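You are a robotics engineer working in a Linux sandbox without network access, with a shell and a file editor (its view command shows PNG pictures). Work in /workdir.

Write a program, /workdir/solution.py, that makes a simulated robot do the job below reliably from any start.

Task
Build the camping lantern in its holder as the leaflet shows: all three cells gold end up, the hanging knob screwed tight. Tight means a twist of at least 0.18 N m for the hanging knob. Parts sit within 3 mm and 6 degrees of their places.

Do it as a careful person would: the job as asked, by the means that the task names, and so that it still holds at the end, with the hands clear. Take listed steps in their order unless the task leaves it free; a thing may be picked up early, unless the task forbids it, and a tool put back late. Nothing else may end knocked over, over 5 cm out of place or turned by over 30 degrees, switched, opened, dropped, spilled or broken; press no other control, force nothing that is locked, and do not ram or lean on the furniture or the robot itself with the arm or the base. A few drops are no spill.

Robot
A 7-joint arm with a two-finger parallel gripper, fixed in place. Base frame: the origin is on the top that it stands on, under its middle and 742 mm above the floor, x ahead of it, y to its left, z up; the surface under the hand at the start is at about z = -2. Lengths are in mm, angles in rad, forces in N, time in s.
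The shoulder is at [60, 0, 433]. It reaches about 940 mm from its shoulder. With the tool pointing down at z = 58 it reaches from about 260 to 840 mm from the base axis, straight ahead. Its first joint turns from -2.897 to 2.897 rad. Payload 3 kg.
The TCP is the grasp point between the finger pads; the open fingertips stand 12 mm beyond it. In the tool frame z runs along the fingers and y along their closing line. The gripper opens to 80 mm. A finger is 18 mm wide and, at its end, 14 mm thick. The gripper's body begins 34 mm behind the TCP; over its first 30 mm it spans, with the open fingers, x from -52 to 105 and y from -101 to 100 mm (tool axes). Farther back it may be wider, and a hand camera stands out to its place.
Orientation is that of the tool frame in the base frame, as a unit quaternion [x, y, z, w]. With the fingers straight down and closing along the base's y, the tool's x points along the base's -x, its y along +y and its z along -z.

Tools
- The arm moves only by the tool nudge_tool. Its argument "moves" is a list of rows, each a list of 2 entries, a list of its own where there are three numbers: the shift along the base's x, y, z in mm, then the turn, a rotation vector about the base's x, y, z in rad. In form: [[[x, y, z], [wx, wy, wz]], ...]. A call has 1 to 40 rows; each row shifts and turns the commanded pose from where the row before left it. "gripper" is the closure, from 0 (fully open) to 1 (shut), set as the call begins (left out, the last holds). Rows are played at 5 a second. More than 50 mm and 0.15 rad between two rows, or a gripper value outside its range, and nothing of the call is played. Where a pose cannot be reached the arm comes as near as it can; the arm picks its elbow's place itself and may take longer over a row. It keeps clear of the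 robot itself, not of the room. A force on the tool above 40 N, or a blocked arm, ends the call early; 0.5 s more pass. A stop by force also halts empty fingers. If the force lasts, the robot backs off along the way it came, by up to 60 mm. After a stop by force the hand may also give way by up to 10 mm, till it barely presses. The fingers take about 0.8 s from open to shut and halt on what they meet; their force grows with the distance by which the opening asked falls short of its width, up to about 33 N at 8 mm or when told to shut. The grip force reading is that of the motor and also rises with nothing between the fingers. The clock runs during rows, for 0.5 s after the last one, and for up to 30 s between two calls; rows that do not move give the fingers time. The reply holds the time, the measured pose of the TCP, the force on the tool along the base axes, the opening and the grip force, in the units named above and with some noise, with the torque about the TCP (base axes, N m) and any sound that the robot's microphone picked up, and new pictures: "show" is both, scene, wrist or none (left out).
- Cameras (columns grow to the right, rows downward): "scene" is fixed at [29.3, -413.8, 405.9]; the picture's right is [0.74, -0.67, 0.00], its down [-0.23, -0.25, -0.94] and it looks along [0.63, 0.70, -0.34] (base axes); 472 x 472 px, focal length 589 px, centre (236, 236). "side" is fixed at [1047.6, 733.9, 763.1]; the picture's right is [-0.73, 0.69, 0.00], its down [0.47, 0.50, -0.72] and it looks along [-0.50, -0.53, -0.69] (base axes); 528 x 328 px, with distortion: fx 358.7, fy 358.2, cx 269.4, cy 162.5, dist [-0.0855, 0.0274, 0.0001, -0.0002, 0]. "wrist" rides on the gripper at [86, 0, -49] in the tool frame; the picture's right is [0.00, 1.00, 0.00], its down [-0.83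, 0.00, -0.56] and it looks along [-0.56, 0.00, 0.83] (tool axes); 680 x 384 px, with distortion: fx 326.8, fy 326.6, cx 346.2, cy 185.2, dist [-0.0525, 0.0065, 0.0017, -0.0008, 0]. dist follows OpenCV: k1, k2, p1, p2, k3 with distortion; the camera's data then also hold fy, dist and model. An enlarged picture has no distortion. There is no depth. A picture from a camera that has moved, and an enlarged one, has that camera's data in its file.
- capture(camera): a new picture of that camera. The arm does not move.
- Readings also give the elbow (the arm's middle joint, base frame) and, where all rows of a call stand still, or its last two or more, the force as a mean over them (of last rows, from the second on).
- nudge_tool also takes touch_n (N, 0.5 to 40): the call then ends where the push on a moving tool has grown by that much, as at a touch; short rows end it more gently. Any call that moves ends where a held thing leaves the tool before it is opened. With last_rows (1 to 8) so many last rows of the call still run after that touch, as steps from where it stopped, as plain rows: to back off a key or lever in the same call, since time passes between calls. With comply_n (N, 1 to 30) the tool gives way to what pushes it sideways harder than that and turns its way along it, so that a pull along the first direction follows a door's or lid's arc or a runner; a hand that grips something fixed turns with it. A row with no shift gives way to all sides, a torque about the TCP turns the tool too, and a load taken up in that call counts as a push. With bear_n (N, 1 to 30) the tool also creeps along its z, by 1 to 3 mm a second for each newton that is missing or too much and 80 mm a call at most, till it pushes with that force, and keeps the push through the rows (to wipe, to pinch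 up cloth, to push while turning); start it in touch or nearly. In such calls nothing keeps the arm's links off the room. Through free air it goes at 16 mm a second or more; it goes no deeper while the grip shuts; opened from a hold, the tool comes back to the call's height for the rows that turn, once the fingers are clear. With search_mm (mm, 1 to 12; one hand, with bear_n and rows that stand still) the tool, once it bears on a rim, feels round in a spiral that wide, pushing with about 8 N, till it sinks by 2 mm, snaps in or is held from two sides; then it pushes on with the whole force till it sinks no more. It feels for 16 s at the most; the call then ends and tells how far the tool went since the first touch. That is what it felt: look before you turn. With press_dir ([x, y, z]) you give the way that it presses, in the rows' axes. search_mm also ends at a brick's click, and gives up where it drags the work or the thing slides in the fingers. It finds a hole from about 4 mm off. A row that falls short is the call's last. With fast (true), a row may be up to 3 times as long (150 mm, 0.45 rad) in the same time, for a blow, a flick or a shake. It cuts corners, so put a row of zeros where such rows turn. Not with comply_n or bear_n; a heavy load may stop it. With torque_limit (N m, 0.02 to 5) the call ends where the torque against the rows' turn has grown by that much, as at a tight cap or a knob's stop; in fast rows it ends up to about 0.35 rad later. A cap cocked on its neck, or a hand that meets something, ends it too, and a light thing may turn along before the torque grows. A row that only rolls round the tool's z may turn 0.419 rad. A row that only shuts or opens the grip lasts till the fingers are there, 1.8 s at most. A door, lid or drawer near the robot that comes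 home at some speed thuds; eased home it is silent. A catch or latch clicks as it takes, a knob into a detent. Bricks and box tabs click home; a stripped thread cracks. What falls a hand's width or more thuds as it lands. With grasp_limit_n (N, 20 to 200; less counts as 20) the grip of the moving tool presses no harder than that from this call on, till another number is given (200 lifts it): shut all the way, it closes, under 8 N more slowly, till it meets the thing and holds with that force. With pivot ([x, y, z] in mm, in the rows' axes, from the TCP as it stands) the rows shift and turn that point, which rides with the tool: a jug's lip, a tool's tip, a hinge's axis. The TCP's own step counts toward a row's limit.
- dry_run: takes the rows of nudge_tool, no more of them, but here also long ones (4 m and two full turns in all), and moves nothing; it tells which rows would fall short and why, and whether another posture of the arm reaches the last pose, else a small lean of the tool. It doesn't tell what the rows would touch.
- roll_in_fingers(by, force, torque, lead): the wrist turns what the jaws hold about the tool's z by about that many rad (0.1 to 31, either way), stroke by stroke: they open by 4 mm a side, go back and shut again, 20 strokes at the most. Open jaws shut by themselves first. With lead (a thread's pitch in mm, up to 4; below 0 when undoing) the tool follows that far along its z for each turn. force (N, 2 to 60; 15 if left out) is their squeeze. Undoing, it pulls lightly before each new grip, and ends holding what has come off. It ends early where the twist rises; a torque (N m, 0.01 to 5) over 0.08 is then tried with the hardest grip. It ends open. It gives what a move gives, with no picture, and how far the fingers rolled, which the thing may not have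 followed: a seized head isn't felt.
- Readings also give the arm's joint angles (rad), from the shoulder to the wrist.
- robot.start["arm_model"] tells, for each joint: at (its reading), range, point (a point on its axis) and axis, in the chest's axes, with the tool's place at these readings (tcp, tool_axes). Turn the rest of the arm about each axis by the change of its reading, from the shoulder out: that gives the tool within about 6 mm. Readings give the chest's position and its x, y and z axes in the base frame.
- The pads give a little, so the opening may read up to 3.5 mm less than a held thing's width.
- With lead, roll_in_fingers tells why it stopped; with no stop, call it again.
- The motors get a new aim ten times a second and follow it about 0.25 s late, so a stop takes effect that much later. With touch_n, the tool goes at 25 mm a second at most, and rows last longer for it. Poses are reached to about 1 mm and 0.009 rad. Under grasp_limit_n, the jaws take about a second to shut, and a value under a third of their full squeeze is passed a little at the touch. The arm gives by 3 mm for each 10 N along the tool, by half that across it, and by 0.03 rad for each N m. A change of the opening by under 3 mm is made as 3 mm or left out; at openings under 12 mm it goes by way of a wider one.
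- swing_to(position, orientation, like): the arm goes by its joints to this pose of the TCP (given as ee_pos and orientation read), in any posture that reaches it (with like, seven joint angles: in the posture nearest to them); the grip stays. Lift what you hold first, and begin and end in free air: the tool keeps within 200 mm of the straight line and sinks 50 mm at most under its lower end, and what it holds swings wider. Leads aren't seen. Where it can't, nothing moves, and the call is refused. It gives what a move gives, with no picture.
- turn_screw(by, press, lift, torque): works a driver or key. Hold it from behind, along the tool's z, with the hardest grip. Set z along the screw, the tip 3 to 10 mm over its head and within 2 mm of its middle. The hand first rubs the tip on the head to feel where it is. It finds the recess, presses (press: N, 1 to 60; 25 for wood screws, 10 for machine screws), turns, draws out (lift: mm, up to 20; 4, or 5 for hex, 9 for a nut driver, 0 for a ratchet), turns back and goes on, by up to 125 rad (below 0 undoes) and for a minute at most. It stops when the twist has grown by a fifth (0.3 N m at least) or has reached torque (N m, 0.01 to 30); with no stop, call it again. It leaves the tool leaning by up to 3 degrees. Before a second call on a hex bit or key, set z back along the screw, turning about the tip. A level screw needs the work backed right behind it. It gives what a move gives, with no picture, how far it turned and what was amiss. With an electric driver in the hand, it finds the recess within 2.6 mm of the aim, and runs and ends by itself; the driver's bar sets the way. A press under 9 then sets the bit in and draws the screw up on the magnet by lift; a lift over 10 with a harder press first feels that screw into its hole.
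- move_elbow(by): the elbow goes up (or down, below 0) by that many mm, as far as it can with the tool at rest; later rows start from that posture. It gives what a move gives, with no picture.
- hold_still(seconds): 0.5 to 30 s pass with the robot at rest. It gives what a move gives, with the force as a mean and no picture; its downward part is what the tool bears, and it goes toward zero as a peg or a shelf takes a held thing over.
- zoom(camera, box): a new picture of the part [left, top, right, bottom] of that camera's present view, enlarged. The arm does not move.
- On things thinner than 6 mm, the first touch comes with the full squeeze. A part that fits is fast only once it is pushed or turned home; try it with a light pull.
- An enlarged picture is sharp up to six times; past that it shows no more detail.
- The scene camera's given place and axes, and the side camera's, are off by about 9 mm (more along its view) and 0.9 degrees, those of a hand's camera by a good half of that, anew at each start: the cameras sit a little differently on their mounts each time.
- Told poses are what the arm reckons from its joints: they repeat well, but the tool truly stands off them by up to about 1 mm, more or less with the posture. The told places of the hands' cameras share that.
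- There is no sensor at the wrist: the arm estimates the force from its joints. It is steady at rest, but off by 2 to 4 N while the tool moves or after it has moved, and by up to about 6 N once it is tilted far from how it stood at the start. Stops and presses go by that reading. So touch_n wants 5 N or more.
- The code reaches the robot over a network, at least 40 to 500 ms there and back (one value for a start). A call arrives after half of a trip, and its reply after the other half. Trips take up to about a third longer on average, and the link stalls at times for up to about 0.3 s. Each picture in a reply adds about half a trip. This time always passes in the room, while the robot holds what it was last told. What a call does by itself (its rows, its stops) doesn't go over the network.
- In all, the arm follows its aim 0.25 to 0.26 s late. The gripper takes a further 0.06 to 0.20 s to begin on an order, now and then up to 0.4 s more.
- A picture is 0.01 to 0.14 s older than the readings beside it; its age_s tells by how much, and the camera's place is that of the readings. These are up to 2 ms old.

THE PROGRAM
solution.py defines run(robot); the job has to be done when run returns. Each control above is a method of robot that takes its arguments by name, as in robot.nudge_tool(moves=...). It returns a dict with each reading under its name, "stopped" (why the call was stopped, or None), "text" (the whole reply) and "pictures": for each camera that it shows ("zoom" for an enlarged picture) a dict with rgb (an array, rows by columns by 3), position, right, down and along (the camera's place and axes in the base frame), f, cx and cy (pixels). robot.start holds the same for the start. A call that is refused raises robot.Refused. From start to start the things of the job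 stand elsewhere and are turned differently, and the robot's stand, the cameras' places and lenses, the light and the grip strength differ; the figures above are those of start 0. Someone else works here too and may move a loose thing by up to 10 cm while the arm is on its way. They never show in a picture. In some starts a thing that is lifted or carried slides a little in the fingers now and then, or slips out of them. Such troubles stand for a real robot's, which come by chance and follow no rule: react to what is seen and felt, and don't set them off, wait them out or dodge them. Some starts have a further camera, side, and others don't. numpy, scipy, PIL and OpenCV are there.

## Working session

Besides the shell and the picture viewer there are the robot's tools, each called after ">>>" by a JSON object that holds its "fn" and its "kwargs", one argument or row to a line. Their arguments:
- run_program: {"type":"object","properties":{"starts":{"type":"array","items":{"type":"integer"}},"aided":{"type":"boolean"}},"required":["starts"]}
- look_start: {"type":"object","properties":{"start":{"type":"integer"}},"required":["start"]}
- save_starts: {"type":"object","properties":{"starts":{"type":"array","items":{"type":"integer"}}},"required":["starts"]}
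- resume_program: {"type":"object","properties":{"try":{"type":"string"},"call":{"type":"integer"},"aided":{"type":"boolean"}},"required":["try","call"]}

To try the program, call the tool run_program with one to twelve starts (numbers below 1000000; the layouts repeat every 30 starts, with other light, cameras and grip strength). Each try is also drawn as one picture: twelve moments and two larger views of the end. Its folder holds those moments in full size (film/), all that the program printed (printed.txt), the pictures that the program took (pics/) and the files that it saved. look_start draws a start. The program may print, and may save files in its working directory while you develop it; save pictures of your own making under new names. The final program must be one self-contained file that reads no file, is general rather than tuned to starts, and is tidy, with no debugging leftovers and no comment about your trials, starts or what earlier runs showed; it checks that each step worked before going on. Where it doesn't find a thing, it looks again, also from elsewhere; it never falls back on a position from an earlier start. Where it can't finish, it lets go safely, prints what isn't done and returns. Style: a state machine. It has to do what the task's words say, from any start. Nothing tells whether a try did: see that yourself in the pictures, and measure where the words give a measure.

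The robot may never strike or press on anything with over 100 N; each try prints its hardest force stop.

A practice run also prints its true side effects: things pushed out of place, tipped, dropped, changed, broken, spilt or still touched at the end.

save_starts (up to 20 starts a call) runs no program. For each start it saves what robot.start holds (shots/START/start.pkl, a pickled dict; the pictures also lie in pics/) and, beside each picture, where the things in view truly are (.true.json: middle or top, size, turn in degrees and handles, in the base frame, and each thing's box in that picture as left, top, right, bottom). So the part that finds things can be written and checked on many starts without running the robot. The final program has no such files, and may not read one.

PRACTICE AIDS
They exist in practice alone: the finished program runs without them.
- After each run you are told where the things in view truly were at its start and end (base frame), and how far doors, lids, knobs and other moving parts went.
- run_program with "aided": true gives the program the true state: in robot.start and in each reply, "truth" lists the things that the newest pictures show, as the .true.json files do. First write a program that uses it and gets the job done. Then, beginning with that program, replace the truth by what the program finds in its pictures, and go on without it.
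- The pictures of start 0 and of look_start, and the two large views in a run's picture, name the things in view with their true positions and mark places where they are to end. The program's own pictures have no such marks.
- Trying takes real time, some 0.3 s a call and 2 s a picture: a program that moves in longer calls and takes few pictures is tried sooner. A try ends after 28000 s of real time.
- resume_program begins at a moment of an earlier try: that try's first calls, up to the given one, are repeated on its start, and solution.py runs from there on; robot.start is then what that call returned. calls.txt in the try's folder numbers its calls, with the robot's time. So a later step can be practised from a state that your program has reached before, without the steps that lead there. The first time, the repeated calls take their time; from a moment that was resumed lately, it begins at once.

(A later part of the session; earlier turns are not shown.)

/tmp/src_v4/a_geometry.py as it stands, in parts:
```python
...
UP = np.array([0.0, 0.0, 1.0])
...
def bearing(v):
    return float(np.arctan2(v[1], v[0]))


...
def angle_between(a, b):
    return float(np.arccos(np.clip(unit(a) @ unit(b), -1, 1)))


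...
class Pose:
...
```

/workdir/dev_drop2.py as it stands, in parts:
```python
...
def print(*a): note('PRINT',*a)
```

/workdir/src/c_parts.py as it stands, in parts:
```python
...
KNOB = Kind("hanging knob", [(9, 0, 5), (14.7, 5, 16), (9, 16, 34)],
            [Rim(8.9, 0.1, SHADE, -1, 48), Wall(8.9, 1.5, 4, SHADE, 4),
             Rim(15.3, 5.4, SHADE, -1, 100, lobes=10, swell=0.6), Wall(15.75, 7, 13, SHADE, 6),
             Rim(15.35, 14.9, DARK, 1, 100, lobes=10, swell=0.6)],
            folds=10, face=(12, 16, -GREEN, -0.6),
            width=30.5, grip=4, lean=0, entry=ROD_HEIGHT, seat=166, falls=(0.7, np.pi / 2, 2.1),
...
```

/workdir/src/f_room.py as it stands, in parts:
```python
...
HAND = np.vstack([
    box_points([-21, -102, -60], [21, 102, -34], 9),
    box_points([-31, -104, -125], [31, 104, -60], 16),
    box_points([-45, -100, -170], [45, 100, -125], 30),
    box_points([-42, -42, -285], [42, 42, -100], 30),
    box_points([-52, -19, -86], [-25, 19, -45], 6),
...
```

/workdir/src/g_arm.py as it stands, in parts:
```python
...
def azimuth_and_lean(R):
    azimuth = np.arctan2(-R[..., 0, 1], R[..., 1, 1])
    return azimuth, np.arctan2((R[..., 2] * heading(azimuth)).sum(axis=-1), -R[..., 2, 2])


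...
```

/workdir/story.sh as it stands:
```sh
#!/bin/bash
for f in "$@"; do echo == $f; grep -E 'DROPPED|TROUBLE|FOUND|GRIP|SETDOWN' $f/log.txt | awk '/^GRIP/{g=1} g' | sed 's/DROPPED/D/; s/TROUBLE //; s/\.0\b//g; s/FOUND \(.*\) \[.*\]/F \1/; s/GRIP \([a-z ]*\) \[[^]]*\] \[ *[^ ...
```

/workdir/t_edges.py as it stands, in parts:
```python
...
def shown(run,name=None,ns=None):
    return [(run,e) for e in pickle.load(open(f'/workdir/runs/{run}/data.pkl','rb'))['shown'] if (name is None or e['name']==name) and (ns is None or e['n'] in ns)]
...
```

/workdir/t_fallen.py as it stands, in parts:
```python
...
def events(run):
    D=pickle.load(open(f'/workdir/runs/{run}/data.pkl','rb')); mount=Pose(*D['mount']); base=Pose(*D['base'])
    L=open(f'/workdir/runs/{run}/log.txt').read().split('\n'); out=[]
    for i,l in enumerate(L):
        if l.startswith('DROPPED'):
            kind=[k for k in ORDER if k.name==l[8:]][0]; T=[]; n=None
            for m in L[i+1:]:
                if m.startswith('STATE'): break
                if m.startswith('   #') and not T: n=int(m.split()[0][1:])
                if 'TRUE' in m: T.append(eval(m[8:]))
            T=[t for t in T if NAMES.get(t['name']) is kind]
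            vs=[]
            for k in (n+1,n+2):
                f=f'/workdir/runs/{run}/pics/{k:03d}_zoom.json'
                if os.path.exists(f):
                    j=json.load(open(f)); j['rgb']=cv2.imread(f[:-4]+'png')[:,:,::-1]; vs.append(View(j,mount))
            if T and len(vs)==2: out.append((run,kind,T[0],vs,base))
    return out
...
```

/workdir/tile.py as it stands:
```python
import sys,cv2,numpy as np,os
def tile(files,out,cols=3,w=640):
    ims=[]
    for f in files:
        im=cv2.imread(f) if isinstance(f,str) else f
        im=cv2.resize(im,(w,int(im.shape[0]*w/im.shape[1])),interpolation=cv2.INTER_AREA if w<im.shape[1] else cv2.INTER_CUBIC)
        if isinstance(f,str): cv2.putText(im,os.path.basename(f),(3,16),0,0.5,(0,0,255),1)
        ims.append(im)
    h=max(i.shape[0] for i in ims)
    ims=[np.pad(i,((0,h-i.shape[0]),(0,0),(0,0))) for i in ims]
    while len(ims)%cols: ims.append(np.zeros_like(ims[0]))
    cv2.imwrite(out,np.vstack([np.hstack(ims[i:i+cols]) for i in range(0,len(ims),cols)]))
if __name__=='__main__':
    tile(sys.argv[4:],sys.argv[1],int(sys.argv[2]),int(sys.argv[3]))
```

```bash
cd /workdir; ./story.sh runs/029_*; grep -h '^CAL' runs/029*/log.txt; grep -hc 'hold_' runs/029*/log.txt | paste -sd' '; grep -n -B14 -A6 -iE 'leant|blocked|limit' runs/029_start54/log.txt | cut -c1-230 | head -70
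```

```text
== runs/029_start30
G knob 0.  |D knob 99 [[-13, -1, 0]]|F knob 0|G knob 0.  |D knob 130 [[-23, -27, 2]]|F knob 0.63|G knob 0.4 |D knob 162 [[7, -17, 0]]|F knob 0|G knob 0.  |knob is no longer where it was|F knob 0|G knob 0.  |D knob 210 [[-149, 10, -2]]|F knob 1.61|G knob 0.25|S|G knob -0.72|G knob 0.  |S
== runs/029_start35
G knob 0.  |D knob 110 [[118, -111, -2]]|F knob 1.62|G cell 0.7 |S|G knob 0.  |S|way down is not free ( 8: arm was blocked (hand |S|way down is not free ( 9: arm was blocked (hand |S|way down is not free ( 8: arm was blocked (hand |S|way down is not free ( 8: arm was blocked (hand |S|way down is not free ( 8: arm was blocked (hand |S|way down is not free ( 8: arm was blocked (hand |S|way down is not free ( 8: arm was blocked (hand |S|way down is not free ( 8: arm was blocked (hand |S|way down is not free ( 9: arm was blocked (hand |S|way down is not free ( 8: arm was blocked (hand |S|way down is not free ( 8: arm was blocked (hand |S|way down is not free ( 8: arm was blocked (hand |S|way down is not free ( 8: arm was blocked (hand |S|way down is not free ( 8: arm was blocked (hand |S|way down is not free ( 8: arm was blocked (hand |S|way down is not free ( 8: arm was blocked (hand |S|way down is not free ( 8: arm was blocked (hand |S|way down is not free ( 9: arm was blocked (hand |S|way down is not free ( 9: arm was blocked (hand |S|way down is not free ( 6: arm was blocked; comma|S|way down is not free ( 8: arm was blocked (hand 
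== runs/029_start41
G knob 0.  |D knob 103 [[6, 14, -2]]|F knob 1.5|G knob -0.7 |S|G globe 0.  |way up ended early ( 7: held thing left tool; co|F globe 0|G knob -0.35|S|G knob 0.25|G globe 0.  |S|G knob 0.25|S|G knob 0.25|S|way down is not free ( 9: arm was blocked (hand |S|way down is not free ( 10: arm was blocked (hand|S|way down is not free ( 10: arm was blocked (hand|S|way down is not free ( 10: arm was blocked (hand|S|way down is not free ( 9: arm was blocked; comma|S|way down is not free ( 9: arm was blocked (hand |S|way down is not free ( 10: arm was blocked (hand|S|way down is not free ( 9: arm was blocked (hand |S|way down is not free ( 9: arm was blocked (hand |S|way down is not free ( 9: arm was blocked (hand |S|way down is not free ( 9: arm was blocked (hand |S
== runs/029_start51
G knob 0.  |D knob 111 [[-88, 18, -0]]|F knob 0|G knob 0.  |D knob 142 [[-131, -94, -3]]|F knob 0.64|G knob 0.41|G knob 0.25|S|way down is not free ( 10: arm was blocked (hand|S|way down is not free ( 11: arm was blocked (hand|S|way down is not free ( 11: arm was blocked (hand|S|way down is not free ( 10: arm was blocked (hand|S|way down is not free ( 10: arm was blocked (hand|S|way down is not free ( 10: arm was blocked (hand|S|way down is not free ( 9: arm was blocked; comma|S|way down is not free ( 10: arm was blocked (hand|S|way down is not free ( 10: arm was blocked (hand|way up ended early ( 2: arm was blocked; command|S|way down is not free ( 10: arm was blocked (hand|S|way down is not free ( 10: arm was blocked (hand|S|way down is not free ( 9: arm was blocked; comma|S|way down is not free ( 10: arm was blocked (hand|S|way down is not free ( 11: arm was blocked (hand|S|way down is not free ( 11: arm was blocked (hand|S|way down is not free ( 10: arm was blocked (hand|S|way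 down is not free ( 10: arm was blocked (hand|S|way down is not free ( 10: arm was blocked (hand|S|way down is not free ( 10: arm was blocked (hand|S|way down is not free ( 10: arm was blocked (hand
== runs/029_start54
G knob 0.  |knob is no longer where it was|F knob 0|G knob 0.  |D knob 112 [[-168, 42, -1]]|F knob 0|G knob 0.  |D knob 143 [[109, -133, -1]]|F knob 0|G knob 0.  |D knob 174 [[-309, -13, -3]]|F knob 0.6|G knob 0.34|G knob -0.7 |S|way down is not free (None)|S|way down is not free (None)|S|way down is not free (None)|S|way down is not free ( 23: arm was blocked; comm|S|way down is not free ( 22: arm was blocked; comm|way up ended early ( 2: arm was blocked; command|S|way down is not free (None)|S|way down is not free ( 23: arm was blocked; comm|S|way down is not free (None)|S|way down is not free ( 23: arm was blocked; comm|S
== runs/029_start58
G knob 0.|D knob 93 [[-15, -43, 0]]|F knob 0|G knob 0.  |D knob 123 [[-17, -69, -2]]|F knob 1.46|G knob -0.7 |S|G knob -0.35|S|G knob 0.25|S|G knob 0.53|knob is no longer where it was|F knob 0|G knob 0.  |D knob 263 [[-17, -42, 0]]|F knob 0|G knob 0.  |way up ended early ( 5: held thing left tool; co|F knob 0|G knob 0.  |D knob 316 [[47, 50, -5]]|F knob 2.21|G knob 0.25|S|a swing ended early (held thing left tool; comma|F knob 1.48|F knob 1.5
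CAL [-1.83 -5.85 10.55] [-1.71  6.44  1.66] [602.15 215.67  -8.99] 0.99
CAL [-0.9  -5.74 10.59] [-1.23  3.92  1.68] [602.12 215.69  -9.15] 0.98
CAL [ 2.17 -3.74  2.55] [-2.32  0.09  2.82] [ 525.22 -209.43   -2.48] 0.98
CAL [ 0.88 -3.68  2.67] [-1.92  3.57  2.86] [ 525.2  -209.45   -2.63] 0.94
CAL [ 0.79  5.94 -2.11] [-1.89 -0.06  5.64] [447.93 272.52  -4.99] 0.98
CAL [ 0.35  5.85 -2.24] [-2.07  1.07  5.58] [447.86 272.48  -4.98] 0.97
CAL [-2.46 -2.74  2.05] [-6.48  2.79  1.95] [512.9  163.09  -9.16] 0.97
CAL [-1.72 -3.    1.66] [-7.8   0.79  1.79] [512.94 163.1   -8.68] 0.96
CAL [-1.28  3.63  8.87] [ 1.73 -2.16 -1.04] [255.92 562.55  -9.44] 0.99
CAL [0.15 3.89 8.7 ] [ 2.43 -6.04 -1.4 ] [255.91 562.5   -9.37] 0.95
CAL [-3.17 -5.25  9.25] [-2.2   2.46 -2.3 ] [518.07 366.5   -9.  ] 0.99
CAL [-2.98 -5.08  9.41] [-1.28  1.95 -1.47] [517.98 366.59  -9.35] 0.94
48 74 70 71 57 92
131-   #92 nudge 13 {'touch_n': 8} t124 [  7.1 502.8  58.5] F [-1.2 -0.3  1.5] g 52.1  
132-   #93 hold_ 0 {'seconds': 0.5} t125 [  7.1 502.5  58.3] F [-1.  -0.2  1.6] g 52.1  
133-  see 94 hanging knob [  7.15 503.06  -9.37] d(fwd,left,up) [-0.63 -0.01  0.  ] tilt [0. 0.] m0.99 w0.98 s1.00
134-   #95 nudge 4 {'touch_n': 8} t127 [  7.3 502.6  43.7] F [-0.3  0.   0.9] g 52.1  
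135-   #96 nudge 9 {'touch_n': 8} t129 [  6.8 503.    6.4] F [-0.1  0.1  0.7] g 52.1  
136-   #97 nudge 2 {'gripper': 0.66875} t130 [  6.8 503.    6.4] F [0.  0.  0.8] g 30.2  
137-   #98 nudge 6  t132 [  7.2 502.7 116.4] F [-1.2  0.3 -0.4] g 30.0  
138-   #99 hold_ 0 {'seconds': 0.5} t133 [  7.2 502.5 116.5] F [-1.3 -0.3 -0.4] g 30.0  
139-  hold steady 0.84
140-  hold slid 0.84
141-  see 100 hanging knob [  7.48 502.92 101.07] d(fwd,left,up) [-0.44 -0.18  0.55] tilt [-0.04 -0.05] m0.84 w1.00 s0.58
142-STATE carry
143-  route [113] 55.9
144-   #101 swing 0  t136 [ 82.9 462.1 120.9] F [-2.   0.4 -0.3] g 30.0 dq0.06 
145:   #102 nudge 6  t140 [ 68.7 464.6 118.9] F [-1.3 -0.2 -1.5] g 30.0  the forearm leant on something, up to 357 N | hardest press of base, trunk or arm so far: 348 N | stops so far: 1 | stopped in row 6: the arm was blocked
146-   #103 nudge 2 {'gripper': 0.36875} t142 [ 68.7 464.6 118.9] F [-1.3 -0.2 -1.3] g 50.2  heard: thud | hardest press of base, trunk or arm so far: 348 N | stops so far: 1
147-   #104 nudge 5  t143 [ 82.9 462.2 120.3] F [-0.3  0.  -0.4] g 50.2  hardest press of base, trunk or arm so far: 348 N | stops so far: 1
148-   #105 nudge 2 {'gripper': 0.0} t144 [ 82.9 462.4 120.4] F [-0.2  0.3  0.5] g 80.0  hardest press of base, trunk or arm so far: 348 N | stops so far: 1
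149-  route [171, 167] 35.82
150-   #106 swing 0  t146 [ 83.3 462.1 154.5] F [-0.2 -0.7 -0.5] g 80.0 dq0.02 hardest press of base, trunk or arm so far: 348 N | stops so far: 1
151-   #107 swing 0  t148 [157.8 441.  179.6] F [-0.8  0.6  2.2] g 80.0 dq0.01 hardest press of base, trunk or arm so far: 348 N | stops so far: 1
--
295-STATE carry
296-STATE set_down
297-  hold steady 0.91
298-  hold slid 0.94
299-  see 210 hanging knob [-212.33  459.33  115.49] d(fwd,left,up) [-0.03 -0.01  0.06] tilt [-57.29   0.38] m0.91 w1.00 s0.54
300-SETDOWN hanging knob [336.38 425.29  16.38] 5.28
301-  route [909, 369, 212] 47.62
302-   #211 swing 0  t335 [-217.2  454.4  205.6] F [-2.9  0.3  1.7] g 29.6 dq0.01 hardest press of base, trunk or arm so far: 348 N | stops so far: 1
303-   #212 swing 0  t337 [ 46.5 494.4 207.2] F [-1.9 -0.4  3.6] g 29.6 dq0.04 hardest press of base, trunk or arm so far: 348 N | stops so far: 1
304-   #213 swing 0  t339 [336.8 424.7 205.7] F [-1.1 -0.1  3. ] g 29.6 dq0.03 hardest press of base, trunk or arm so far: 348 N | stops so far: 1
305-   #214 swing 0  t340 [336.6 424.9 125.7] F [-1.2  0.4  4.3] g 29.6 dq0.04 hardest press of base, trunk or arm so far: 348 N | stops so far: 1
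306-   #215 hold_ 0 {'seconds': 0.5} t341 [336.5 425.  126. ] F [-1.1  0.4  4.5] g 29.6  hardest press of base, trunk or arm so far: 348 N | stops so far: 1
307-  hold steady 0.93
308-  see 216 hanging knob [332.31 429.51 120.08] d(fwd,left,up) [ 0.03  0.01 -0.04] tilt [-57.3    0.28] m0.93 w1.00 s0.55
309:   #217 nudge 23 {'touch_n': 8} t347 [336.4 425.5  22.9] F [-0.5  1.6  3.5] g 29.6  the wrist leant on something, up to 8 N | hardest press of base, trunk or arm so far: 348 N | stops so far: 1
310-PRINT set_down: the way down is not free (None)
311-TROUBLE the way down is not free (None)
312-STATE recover
313-   #218 nudge 6  t349 [336.1 424.8 125.7] F [ 0.1 -0.4  2.5] g 29.6  hardest press of base, trunk or arm so far: 348 N | stops so far: 1
314-STATE set_down
315-   #219 hold_ 0 {'seconds': 0.5} t350 [336.1 425.1 125.6] F [-0.2 -0.3  2.7] g 29.6  hardest press of base, trunk or arm so far: 348 N | stops so far: 1
316-  hold steady 0.93
317-  see 220 hanging knob [332.09 429.7  119.77] d(fwd,left,up) [ 0.    0.02 -0.01] tilt [-57.3    0.25] m0.93 w1.00 s0.55
318-SETDOWN hanging knob [336.39 425.27  16.44] 5.97
319-  route [112] 46.77
320-   #221 swing 0  t365 [337.  425.3 126.3] F [-0.9 -0.5  2.3] g 29.6 dq0.00 hardest press of base, trunk or arm so far: 348 N | stops so far: 1
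321-   #222 hold_ 0 {'seconds': 0.5} t366 [336.8 425.4 126.3] F [-1.  -0.5  2.3] g 29.6  hardest press of base, trunk or arm so far: 348 N | stops so far: 1
322-  hold steady 0.91
323-  hold slid 0.94
324-  see 223 hanging knob [332.49 429.75 120.08] d(fwd,left,up) [-0.   -0.01  0.01] tilt [-57.3    0.25] m0.91 w1.00 s0.55
325:   #224 nudge 23 {'touch_n': 8} t371 [336.7 425.2  22.5] F [-0.7 -0.9  3.1] g 29.6  the wrist leant on something, up to 7 N | hardest press of base, trunk or arm so far: 348 N | stops so far: 1
326-PRINT set_down: the way down is not free (None)
327-TROUBLE the way down is not free (None)
328-STATE recover
329-   #225 nudge 6  t373 [336.5 425.1 126.6] F [-0.3  0.4  3.1] g 29.6  hardest press of base, trunk or arm so far: 348 N | stops so far: 1
330-STATE set_down
331-   #226 hold_ 0 {'seconds': 0.5} t374 [336.3 425.3 126.3] F [-0.4  0.5  3.3] g 29.6  hardest press of base, trunk or arm so far: 348 N | stops so far: 1
332-  hold steady 0.93
333-  see 227 hanging knob [331.95 429.85 120.15] d(fwd,left,up) [ 0.01  0.02 -0.03] tilt [-57.3    0.21] m0.93 w1.00 s0.55
334-SETDOWN hanging knob [336.41 425.26  16.46] 7.15
335-  route [111] 47.4
336-   #228 swing 0  t389 [336.3 424.7 126.5] F [-1.1  1.   3.4] g 29.6 dq0.02 hardest press of base, trunk or arm so far: 348 N | stops so far: 1
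337-   #229 hold_ 0 {'seconds': 0.5} t390 [336.5 424.6 126.4] F [-1.1  1.   3.4] g 29.6  hardest press of base, trunk or arm so far: 348 N | stops so far: 1
338-  hold steady 0.93
339-  see 230 hanging knob [332.15 429.34 120.45] d(fwd,left,up) [ 0.01 -0.01 -0.  ] tilt [-57.29   0.29] m0.93 w1.00 s0.55
340:   #231 nudge 23 {'touch_n': 8} t396 [336.6 425.   23.1] F [0.  0.9 3.8] g 29.6  the wrist leant on something, up to 6 N | hardest press of base, trunk or arm so far: 348 N | stops so far: 1
341-PRINT set_down: the way down is not free (None)
342-TROUBLE the way down is not free (None)
```

```bash
cd /workdir && for s in 35 41 51; do echo == $s; grep -m1 -B13 'was blocked' runs/029_start$s/log.txt | grep -E 'see|SETDOWN|blocked' | cut -c1-260; grep 'hardest' runs/029_start$s/log.txt | tail -1 | sed 's/.*hardest/hardest/'; done; grep -E 'leant' runs/029_start54/log.txt | cut -c1-150; ls runs/029_start54/film | head -20;  grep -E '^(10[0-3]) ' runs/029_start54/calls.txt; python3 tile.py /tmp/o.jpg 4 472 $(ls runs/029_start54/film/*.png | sed -n '4p;9p;10p') $(ls runs/029_start35/film/*.png | sed -n '7p;8p;9p') $(ls runs/029_start51/film/*.png | sed -n '8p;9p')
```

```text
== 35
  see 161 hanging knob [ 595.95 -111.55  122.67] d(fwd,left,up) [ 0.16 -0.43  0.72] tilt [-57.18   2.32] m1.00 w0.00 s0.16
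SETDOWN hanging knob [ 664.06 -130.06   17.8 ] 8.17
  see 168 hanging knob [ 661.55 -130.68  118.57] d(fwd,left,up) [ 0.63 -0.43  0.24] tilt [-37.06   2.06] m1.00 w0.00 s0.17
   #169 nudge 23 {'touch_n': 8} t270 [ 667.8 -129.6  106.5] F [ 0.3  2.  -0.4] g 29.8  the wrist leant on something, up to 38 N | hardest press of base, trunk or arm so far: 33 N | stops so far: 1 | stopped in row 8: the arm was blocked (hand on something outs
hardest press of base, trunk or arm so far: 45 N | stops so far: 22
== 41
  see 258 hanging knob [450.6  127.6  122.92] d(fwd,left,up) [-0.    0.02  0.01] tilt [-53.24   0.38] m0.81 w0.77 s0.52
SETDOWN hanging knob [448.26  77.72  19.01] 6.63
  see 264 hanging knob [448.68  83.3  115.61] d(fwd,left,up) [ 0.07 -0.26 -0.21] tilt [-36.82   2.57] m0.83 w0.76 s0.52
   #265 nudge 23 {'touch_n': 8} t491 [451.2  79.   97.1] F [ 0.8 -2.6 -0.4] g 29.9  the wrist leant on something, up to 39 N | hardest press of base, trunk or arm so far: 36 N | stops so far: 1 | stopped in row 9: the arm was blocked (hand on something outside
hardest press of base, trunk or arm so far: 57 N | stops so far: 11
== 51
  see 177 hanging knob [ 450.53 -121.5   120.69] d(fwd,left,up) [ 0.56 -0.72  0.41] tilt [-53.49  -1.64] m0.92 w0.00 s0.13
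  see 178 hanging knob [ 450.83 -121.44  120.55] d(fwd,left,up) [ 0.87 -0.7   0.27] tilt [-53.49  -1.55] m0.87 w0.00 s0.17
SETDOWN hanging knob [563.51 -23.84  13.18] 5.17
  see 182 hanging knob [561.86 -18.98 111.3 ] d(fwd,left,up) [ 0.54 -0.77 -0.66] tilt [-36.81  -1.55] m1.00 w0.00 s0.17
   #183 nudge 23 {'touch_n': 8} t287 [566.4 -25.1  88.6] F [0.1 1.5 0.1] g 29.9  the wrist leant on something, up to 34 N | stops so far: 1 | stopped in row 10: the arm was blocked (hand on something outside)
hardest press of base, trunk or arm so far: 54 N | stops so far: 22
   #102 nudge 6  t140 [ 68.7 464.6 118.9] F [-1.3 -0.2 -1.5] g 30.0  the forearm leant on something, up to 357 N | hardest press of base, trunk or arm
   #217 nudge 23 {'touch_n': 8} t347 [336.4 425.5  22.9] F [-0.5  1.6  3.5] g 29.6  the wrist leant on something, up to 8 N | hardest press of base, t
   #224 nudge 23 {'touch_n': 8} t371 [336.7 425.2  22.5] F [-0.7 -0.9  3.1] g 29.6  the wrist leant on something, up to 7 N | hardest press of base, t
   #231 nudge 23 {'touch_n': 8} t396 [336.6 425.   23.1] F [0.  0.9 3.8] g 29.6  the wrist leant on something, up to 6 N | hardest press of base, trun
   #238 nudge 23 {'touch_n': 8} t420 [336.9 425.6  33.4] F [0.  0.7 2.4] g 29.6  the wrist leant on something, up to 12 N | hardest press of base, tru
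   #245 nudge 23 {'touch_n': 8} t444 [336.6 425.3  36. ] F [-0.3  0.5  3.8] g 29.6  the wrist leant on something, up to 19 N | hardest press of base, 
   #246 nudge 5  t445 [336.9 425.2  36.8] F [-1.9 -0.5  2.8] g 29.6  the wrist leant on something, up to 17 N | hardest press of base, trunk or arm so
   #247 hold_ 0 {'seconds': 0.5} t446 [336.8 425.2  36.7] F [-1.5  0.2  2.7] g 29.6  the wrist leant on something, up to 20 N | hardest press of base,
   #249 swing 0  t463 [335.7 425.  289. ] F [-1.2  0.7  2.7] g 29.6 dq0.03 the wrist leant on something, up to 24 N | hardest press of base, trunk or 
   #254 nudge 23 {'touch_n': 8} t472 [336.5 425.1  22.4] F [-0.7  0.4  3.4] g 29.6  the wrist leant on something, up to 4 N | hardest press of base, t
   #261 nudge 23 {'touch_n': 8} t496 [336.9 426.3  33.8] F [-1.3 -0.3  2.6] g 29.6  the wrist leant on something, up to 18 N | hardest press of base, 
   #268 nudge 23 {'touch_n': 8} t519 [336.5 425.3  22.9] F [-0.4  0.1  2.8] g 29.6  the wrist leant on something, up to 8 N | hardest press of base, t
   #275 nudge 23 {'touch_n': 8} t543 [337.  426.   31.9] F [-0.2  0.3  3.9] g 29.6  the wrist leant on something, up to 10 N | hardest press of base, 
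00_0s.png
01_25s.png
02_48s.png
03_77s.png
04_99s.png
05_129s.png
06_162s.png
07_202s.png
08_251s.png
09_365s.png
10_463s.png
11_572s.png
100 133.2 s zoom
101 136.1 s swing_to
102 140.3 s nudge_tool
103 141.5 s nudge_tool
```

View /tmp/o.jpg

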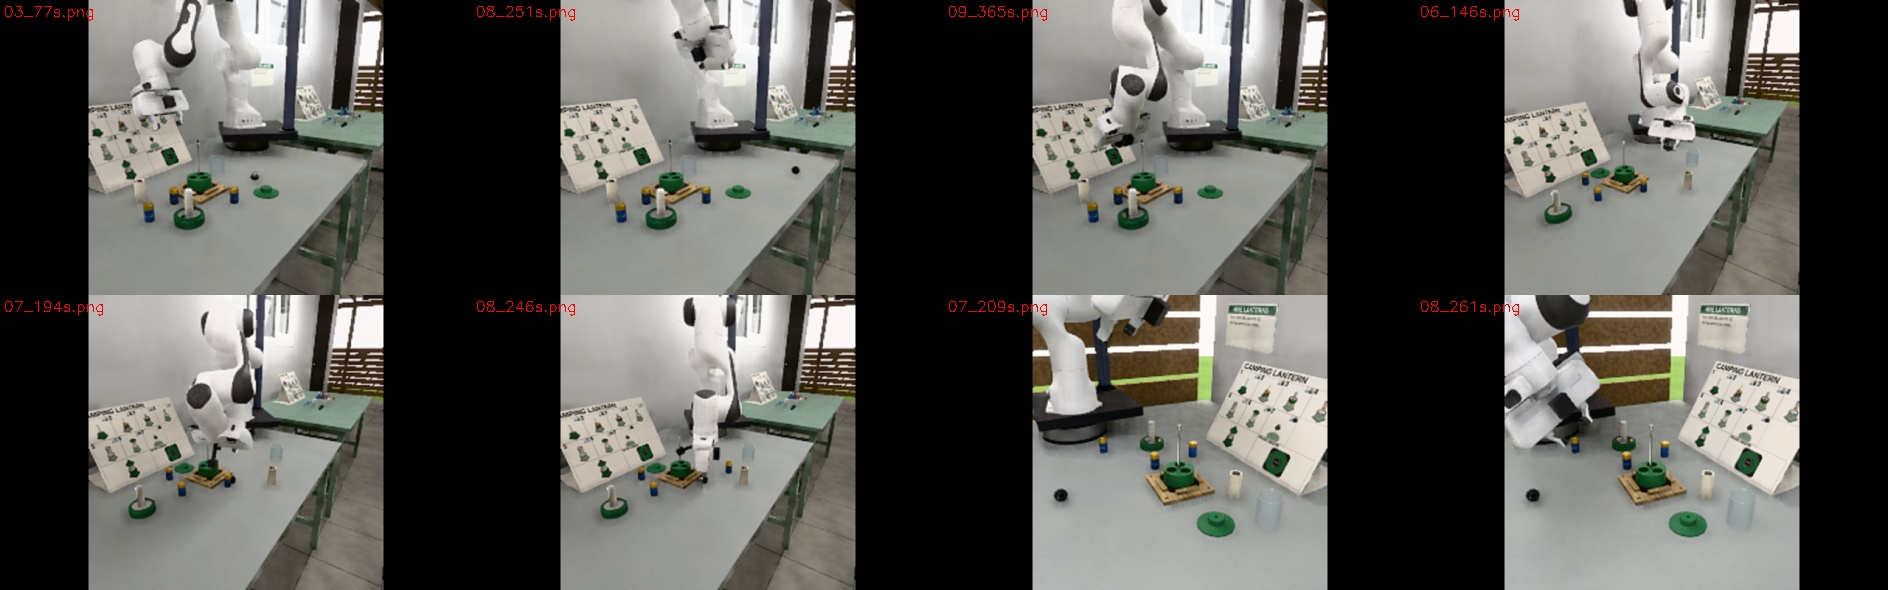

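```bash
cd /workdir && python3 - <<'E'
from t_edges import *
for run,ns in (('029_start35',(161,168)),('029_start41',(258,264)),('029_start51',(178,182)),('029_start54',(100,210,216))):
    for r,e in shown(run,KNOB.name,ns):
        T=Pose(*e['tool']); print(run,e['n'],T.p,'x',T.R[:,0],'y',T.R[:,1],'z',T.R[:,2],'low',T(HAND)[:,2].min().round())
E
python3 tile.py /tmp/o.jpg 3 600 $(ls runs/029_start35/film/*.png | sed -n '10p;11p;12p') $(ls runs/029_start51/film/*.png | sed -n '10p;11p') $(ls runs/029_start54/film/*.png | sed -n '11p')
```

```text
029_start35 161 [ 592.46 -119.24  127.06] x [-0.29 -0.96  0.  ] y [-0.96  0.29 -0.  ] z [-0. -0. -1.] low 161.0
029_start35 168 [ 663.47 -130.85  127.96] x [0.53 0.3  0.79] y [ 0.5  -0.87 -0.  ] z [ 0.69  0.4  -0.61] low 114.0
029_start41 258 [449.41 113.33 121.67] x [-0.1  -0.96 -0.25] y [-0.99  0.11 -0.  ] z [ 0.03  0.24 -0.97] low 144.0
029_start41 264 [448.8   77.54 129.03] x [ 0.01 -0.54  0.84] y [-1.   -0.01 -0.  ] z [ 0.01 -0.84 -0.54] low 109.0
029_start51 178 [ 438.07 -122.85  119.56] x [-0.96 -0.13 -0.25] y [-0.13  0.99 -0.  ] z [ 0.25  0.03 -0.97] low 142.0
029_start51 182 [562.89 -24.02 123.04] x [ 0.15 -0.53  0.83] y [-0.97 -0.26  0.  ] z [ 0.21 -0.81 -0.55] low 104.0
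029_start54 100 [  7.31 502.42 116.28] x [-0.  1.  0.] y [1. 0. 0.] z [ 0.  0. -1.] low 150.0
029_start54 210 [-217.03  455.47  121.62] x [-0.6  -0.48  0.64] y [-0.62  0.78  0.01] z [-0.51 -0.4  -0.76] low 122.0
029_start54 216 [336.3  424.78 126.17] x [ 0.48 -0.61  0.64] y [-0.85 -0.5   0.16] z [ 0.22 -0.62 -0.75] low 122.0
```

View /tmp/o.jpg

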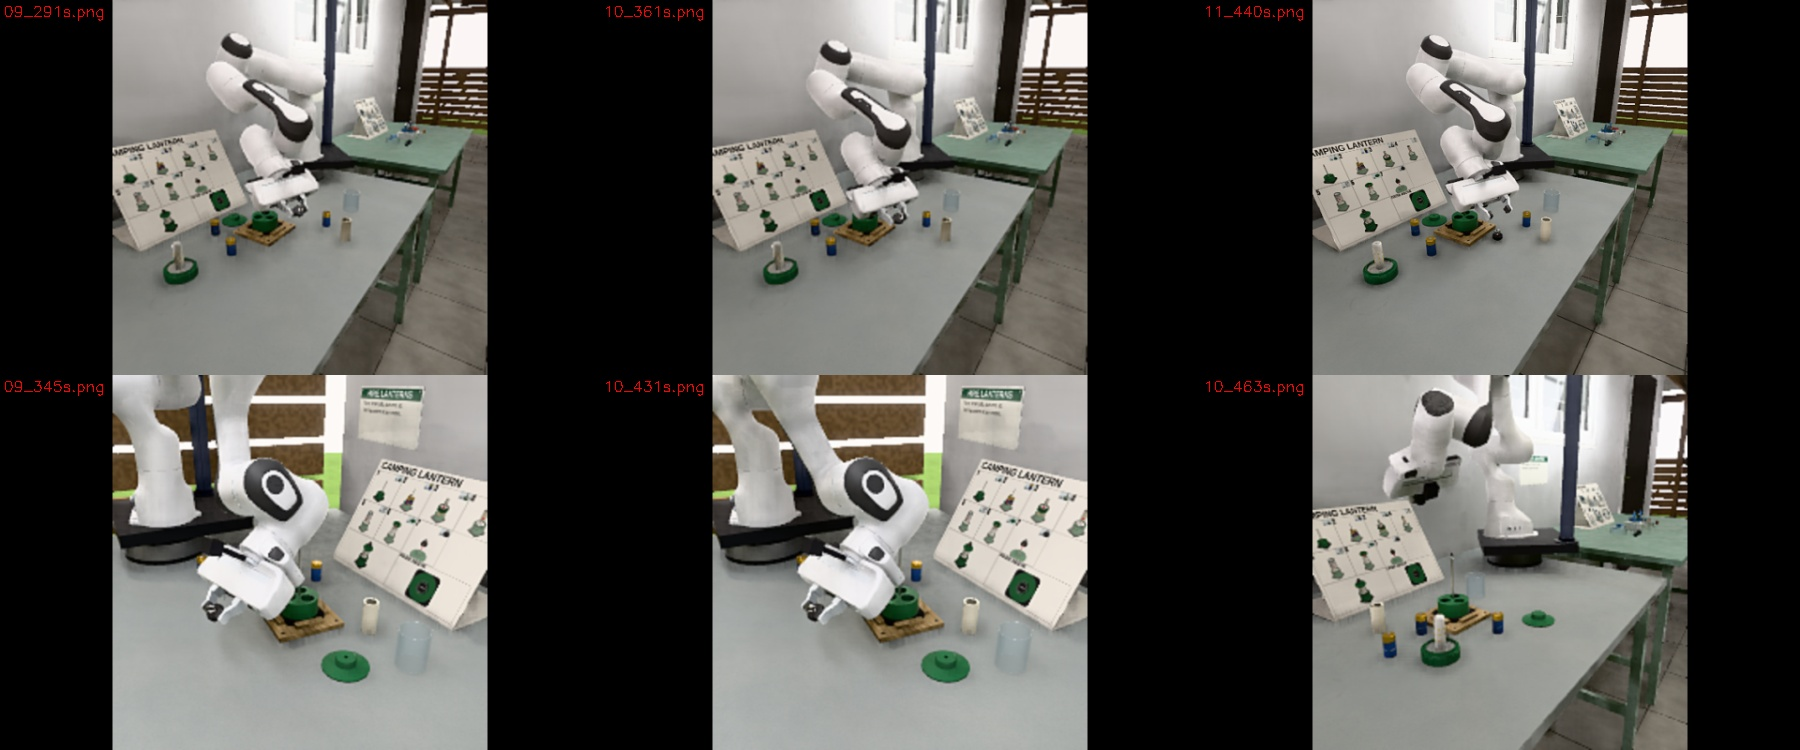

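```bash
cd /workdir && cat > t_story.py <<'E'
from t_edges import *
for run in sys.argv[2:]:
    E={e['n']:e for r,e in shown(run) if 'pose' in e}; print('==',run); on=False
    for l in open(f'/workdir/runs/{run}/log.txt'):
        if l.startswith('DROPPED'): on=True
        if not on: continue
        if l.startswith(('GRIP','SETDOWN','TROUBLE','DROPPED','GONE')): print('\n'+re.sub(r'\.\d+','',l.split(']')[0].strip())[:50],end=' ')
        if l.startswith('  see') and sys.argv[1] in l:
            e=E[int(l.split()[1])]; P=Pose(*e['pose']); T=Pose(*e['tool'])
            print('(%d t%.2f az%.1f L%.2f %s)'%(e['n'],angle_between(P.axis,UP),bearing(P.axis),azimuth_and_lean(T.R)[1],l.split()[-3]),end='')
E
python3 t_story.py knob 029_start41 | head -16 | cut -c1-220;  python3 t_story.py knob 029_start58 | head -14 | cut -c1-220
```

```text
== 029_start41

DROPPED hanging knob 103 [[6, 14, -2 (108 t1.50 az1.0 L-0.60 m0.94)
GRIP hanging knob [445 102   8 (118 t1.50 az1.0 L-0.71 m0.87)(124 t1.50 az1.0 L-0.71 m0.91)(125 t1.50 az1.0 L-0.71 m0.93)
SETDOWN hanging knob [449 112  19 (132 t1.57 az-1.6 L-0.64 m0.87)
GRIP globe [575  85  -4 
TROUBLE the way up ended early (stopped in row 7:  
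GRIP hanging knob [443 123   9 (166 t1.57 az-1.5 L-0.35 m0.91)(172 t1.57 az-1.3 L-0.35 m0.83)(173 t1.57 az-1.3 L-0.35 m0.81)
SETDOWN hanging knob [448 112  20 (176 t1.57 az-1.6 L-0.35 m0.81)
GRIP hanging knob [453 123   9 (190 t1.57 az-1.6 L0.25 m0.95)
GRIP globe [585  99  -4 
SETDOWN globe [589 130  67 
GRIP hanging knob [449  119   9 (226 t1.57 az-1.5 L0.25 m0.96)(232 t1.59 az-1.5 L0.25 m0.81)(233 t1.59 az-1.5 L0.25 m0.84)
SETDOWN hanging knob [448 114  16 (236 t1.57 az-1.6 L0.23 m0.82)
GRIP hanging knob [451 129   9 (251 t1.57 az-1.6 L0.24 m0.95)(257 t1.95 az-1.7 L0.25 m0.83)(258 t1.95 az-1.7 L0.25 m0.81)
SETDOWN hanging knob [448  77  19 (264 t0.70 az-1.6 L-1.00 m0.83)
== 029_start58

DROPPED hanging knob 93 [[-15, -43, 0 (98 t0.00 az0.0 L-0.45 m1.00)
GRIP hanging knob [403 496  -9 (108 t0.00 az0.0 L-0.00 m0.97)(114 t0.00 az2.6 L-0.00 m0.81)
DROPPED hanging knob 123 [[-17, -69, -2 (128 t1.46 az-0.8 L-0.45 m0.92)
GRIP hanging knob [389 482   3 (137 t1.51 az-0.8 L-0.70 m0.80)(143 t1.46 az-0.8 L-0.70 m0.94)(144 t1.46 az-0.8 L-0.70 m1.00)
SETDOWN hanging knob [437 228  16 (149 t1.57 az-2.1 L-0.59 m0.94)
GRIP hanging knob [440 235   5 (163 t1.57 az-2.1 L-0.35 m0.85)(169 t1.58 az-2.0 L-0.35 m1.00)(170 t1.58 az-2.0 L-0.35 m1.00)
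SETDOWN hanging knob [468 549  16 (176 t1.57 az1.9 L-0.35 m1.00)
GRIP hanging knob [467 539    5 (192 t1.57 az1.9 L0.25 m0.96)
GRIP hanging knob [472 540   5 (206 t1.57 az1.9 L0.25 m0.97)(212 t1.57 az2.1 L0.25 m0.84)(213 t1.57 az2.1 L0.25 m0.84)
SETDOWN hanging knob [420 541  14 (217 t0.70 az-2.6 L-0.63 m1.00)
GRIP hanging knob [433 548  -3 (232 t0.70 az-2.6 L0.53 m0.47)
TROUBLE the hanging knob is no longer where it was (239 t0.00 az0.0 L-0.45 m0.85)
```

```bash
cd /workdir; grep LEAFLET runs/029_start54/log.txt; cat src/a_* src/b_* src/c_* src/d_* src/e_* src/f_* > solution.py; cat >> solution.py <<'E'

def run(robot):
    np.set_printoptions(suppress=True,precision=2)
    r=robot.start; print(np.array(r['joint angles']),r['elbow'],r['orientation'])
    R=Rotation.from_quat(r['orientation']).as_matrix()
    for k in range(3):
        r=robot.nudge_tool(moves=[[[0,0,-2],(0.04*R[:,1]).tolist()]]); print(np.array(r['joint angles']),r['elbow'],'leant' in r['text'])
        if 'leant' in r['text']: break
E
```

```text
LEAFLET [495.66 329.01  -9.44]
```

>>> {"fn": "resume_program", "kwargs": {
  "try": "029_start54",
  "call": 101,
  "aided": true
}}

```text
start 54: the program ran to its end; ended at 138 s after 3 calls; force stops 0; side effects: hl knob is still touched; picture: runs/030_start54/film.png
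truly, at the start (base frame, mm): large cell middle [152.0, 655.0, 15.0], turned -120.0 degrees; large cell middle [387.0, 733.0, 15.0], turned -170.0 degrees; large cell middle [330.0, 637.0, 15.0], turned -140.0 degrees; lamp deck middle [283.0, 751.0, 35.0], turned -33.0 degrees; diffuser tube middle [433.0, 611.0, 24.0], turned -77.0 degrees; lantern globe middle [189.0, 408.0, 25.0], turned 8.0 degrees; lantern hood middle [41.0, 600.0, 0.0], turned -149.0 degrees; hanging knob middle [55.0, 479.0, 7.0], turned -158.0 degrees; lantern leaflet middle [494.0, 328.0, 123.0], turned -129.0 degrees; lantern base middle [256.0, 563.0, 84.0], turned -133.0 degrees
truly, at the end (base frame, mm): large cell middle [152.0, 655.0, 15.0], turned -120.0 degrees; large cell middle [387.0, 733.0, 15.0], turned -170.0 degrees; large cell middle [330.0, 637.0, 15.0], turned -140.0 degrees; lamp deck middle [283.0, 751.0, 35.0], turned -33.0 degrees; diffuser tube middle [433.0, 611.0, 24.0], turned -77.0 degrees; lantern globe middle [189.0, 408.0, 25.0], turned 8.0 degrees; lantern hood middle [41.0, 600.0, 0.0], turned -149.0 degrees; hanging knob middle [83.0, 462.0, 116.0], turned -135.0 degrees; lantern base middle [256.0, 563.0, 84.0], turned -133.0 degrees; lantern leaflet middle [494.0, 328.0, 123.0], turned -129.0 degrees
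[ 1.11  0.47  0.31  2.45 -0.57  0.27 -3.2 ] [132.2, 203.0, 677.8] [0.539, 0.842, 0.004, 0.0]
[ 1.11  0.48  0.3   2.47 -0.58  0.21 -3.2 ] [134.2, 203.9, 677.1] False
[ 1.11  0.49  0.28  2.48 -0.61  0.15 -3.19] [136.0, 206.1, 675.1] False
[ 1.12  0.5   0.26  2.49 -0.63  0.09 -3.18] [138.1, 208.0, 673.0] False
```

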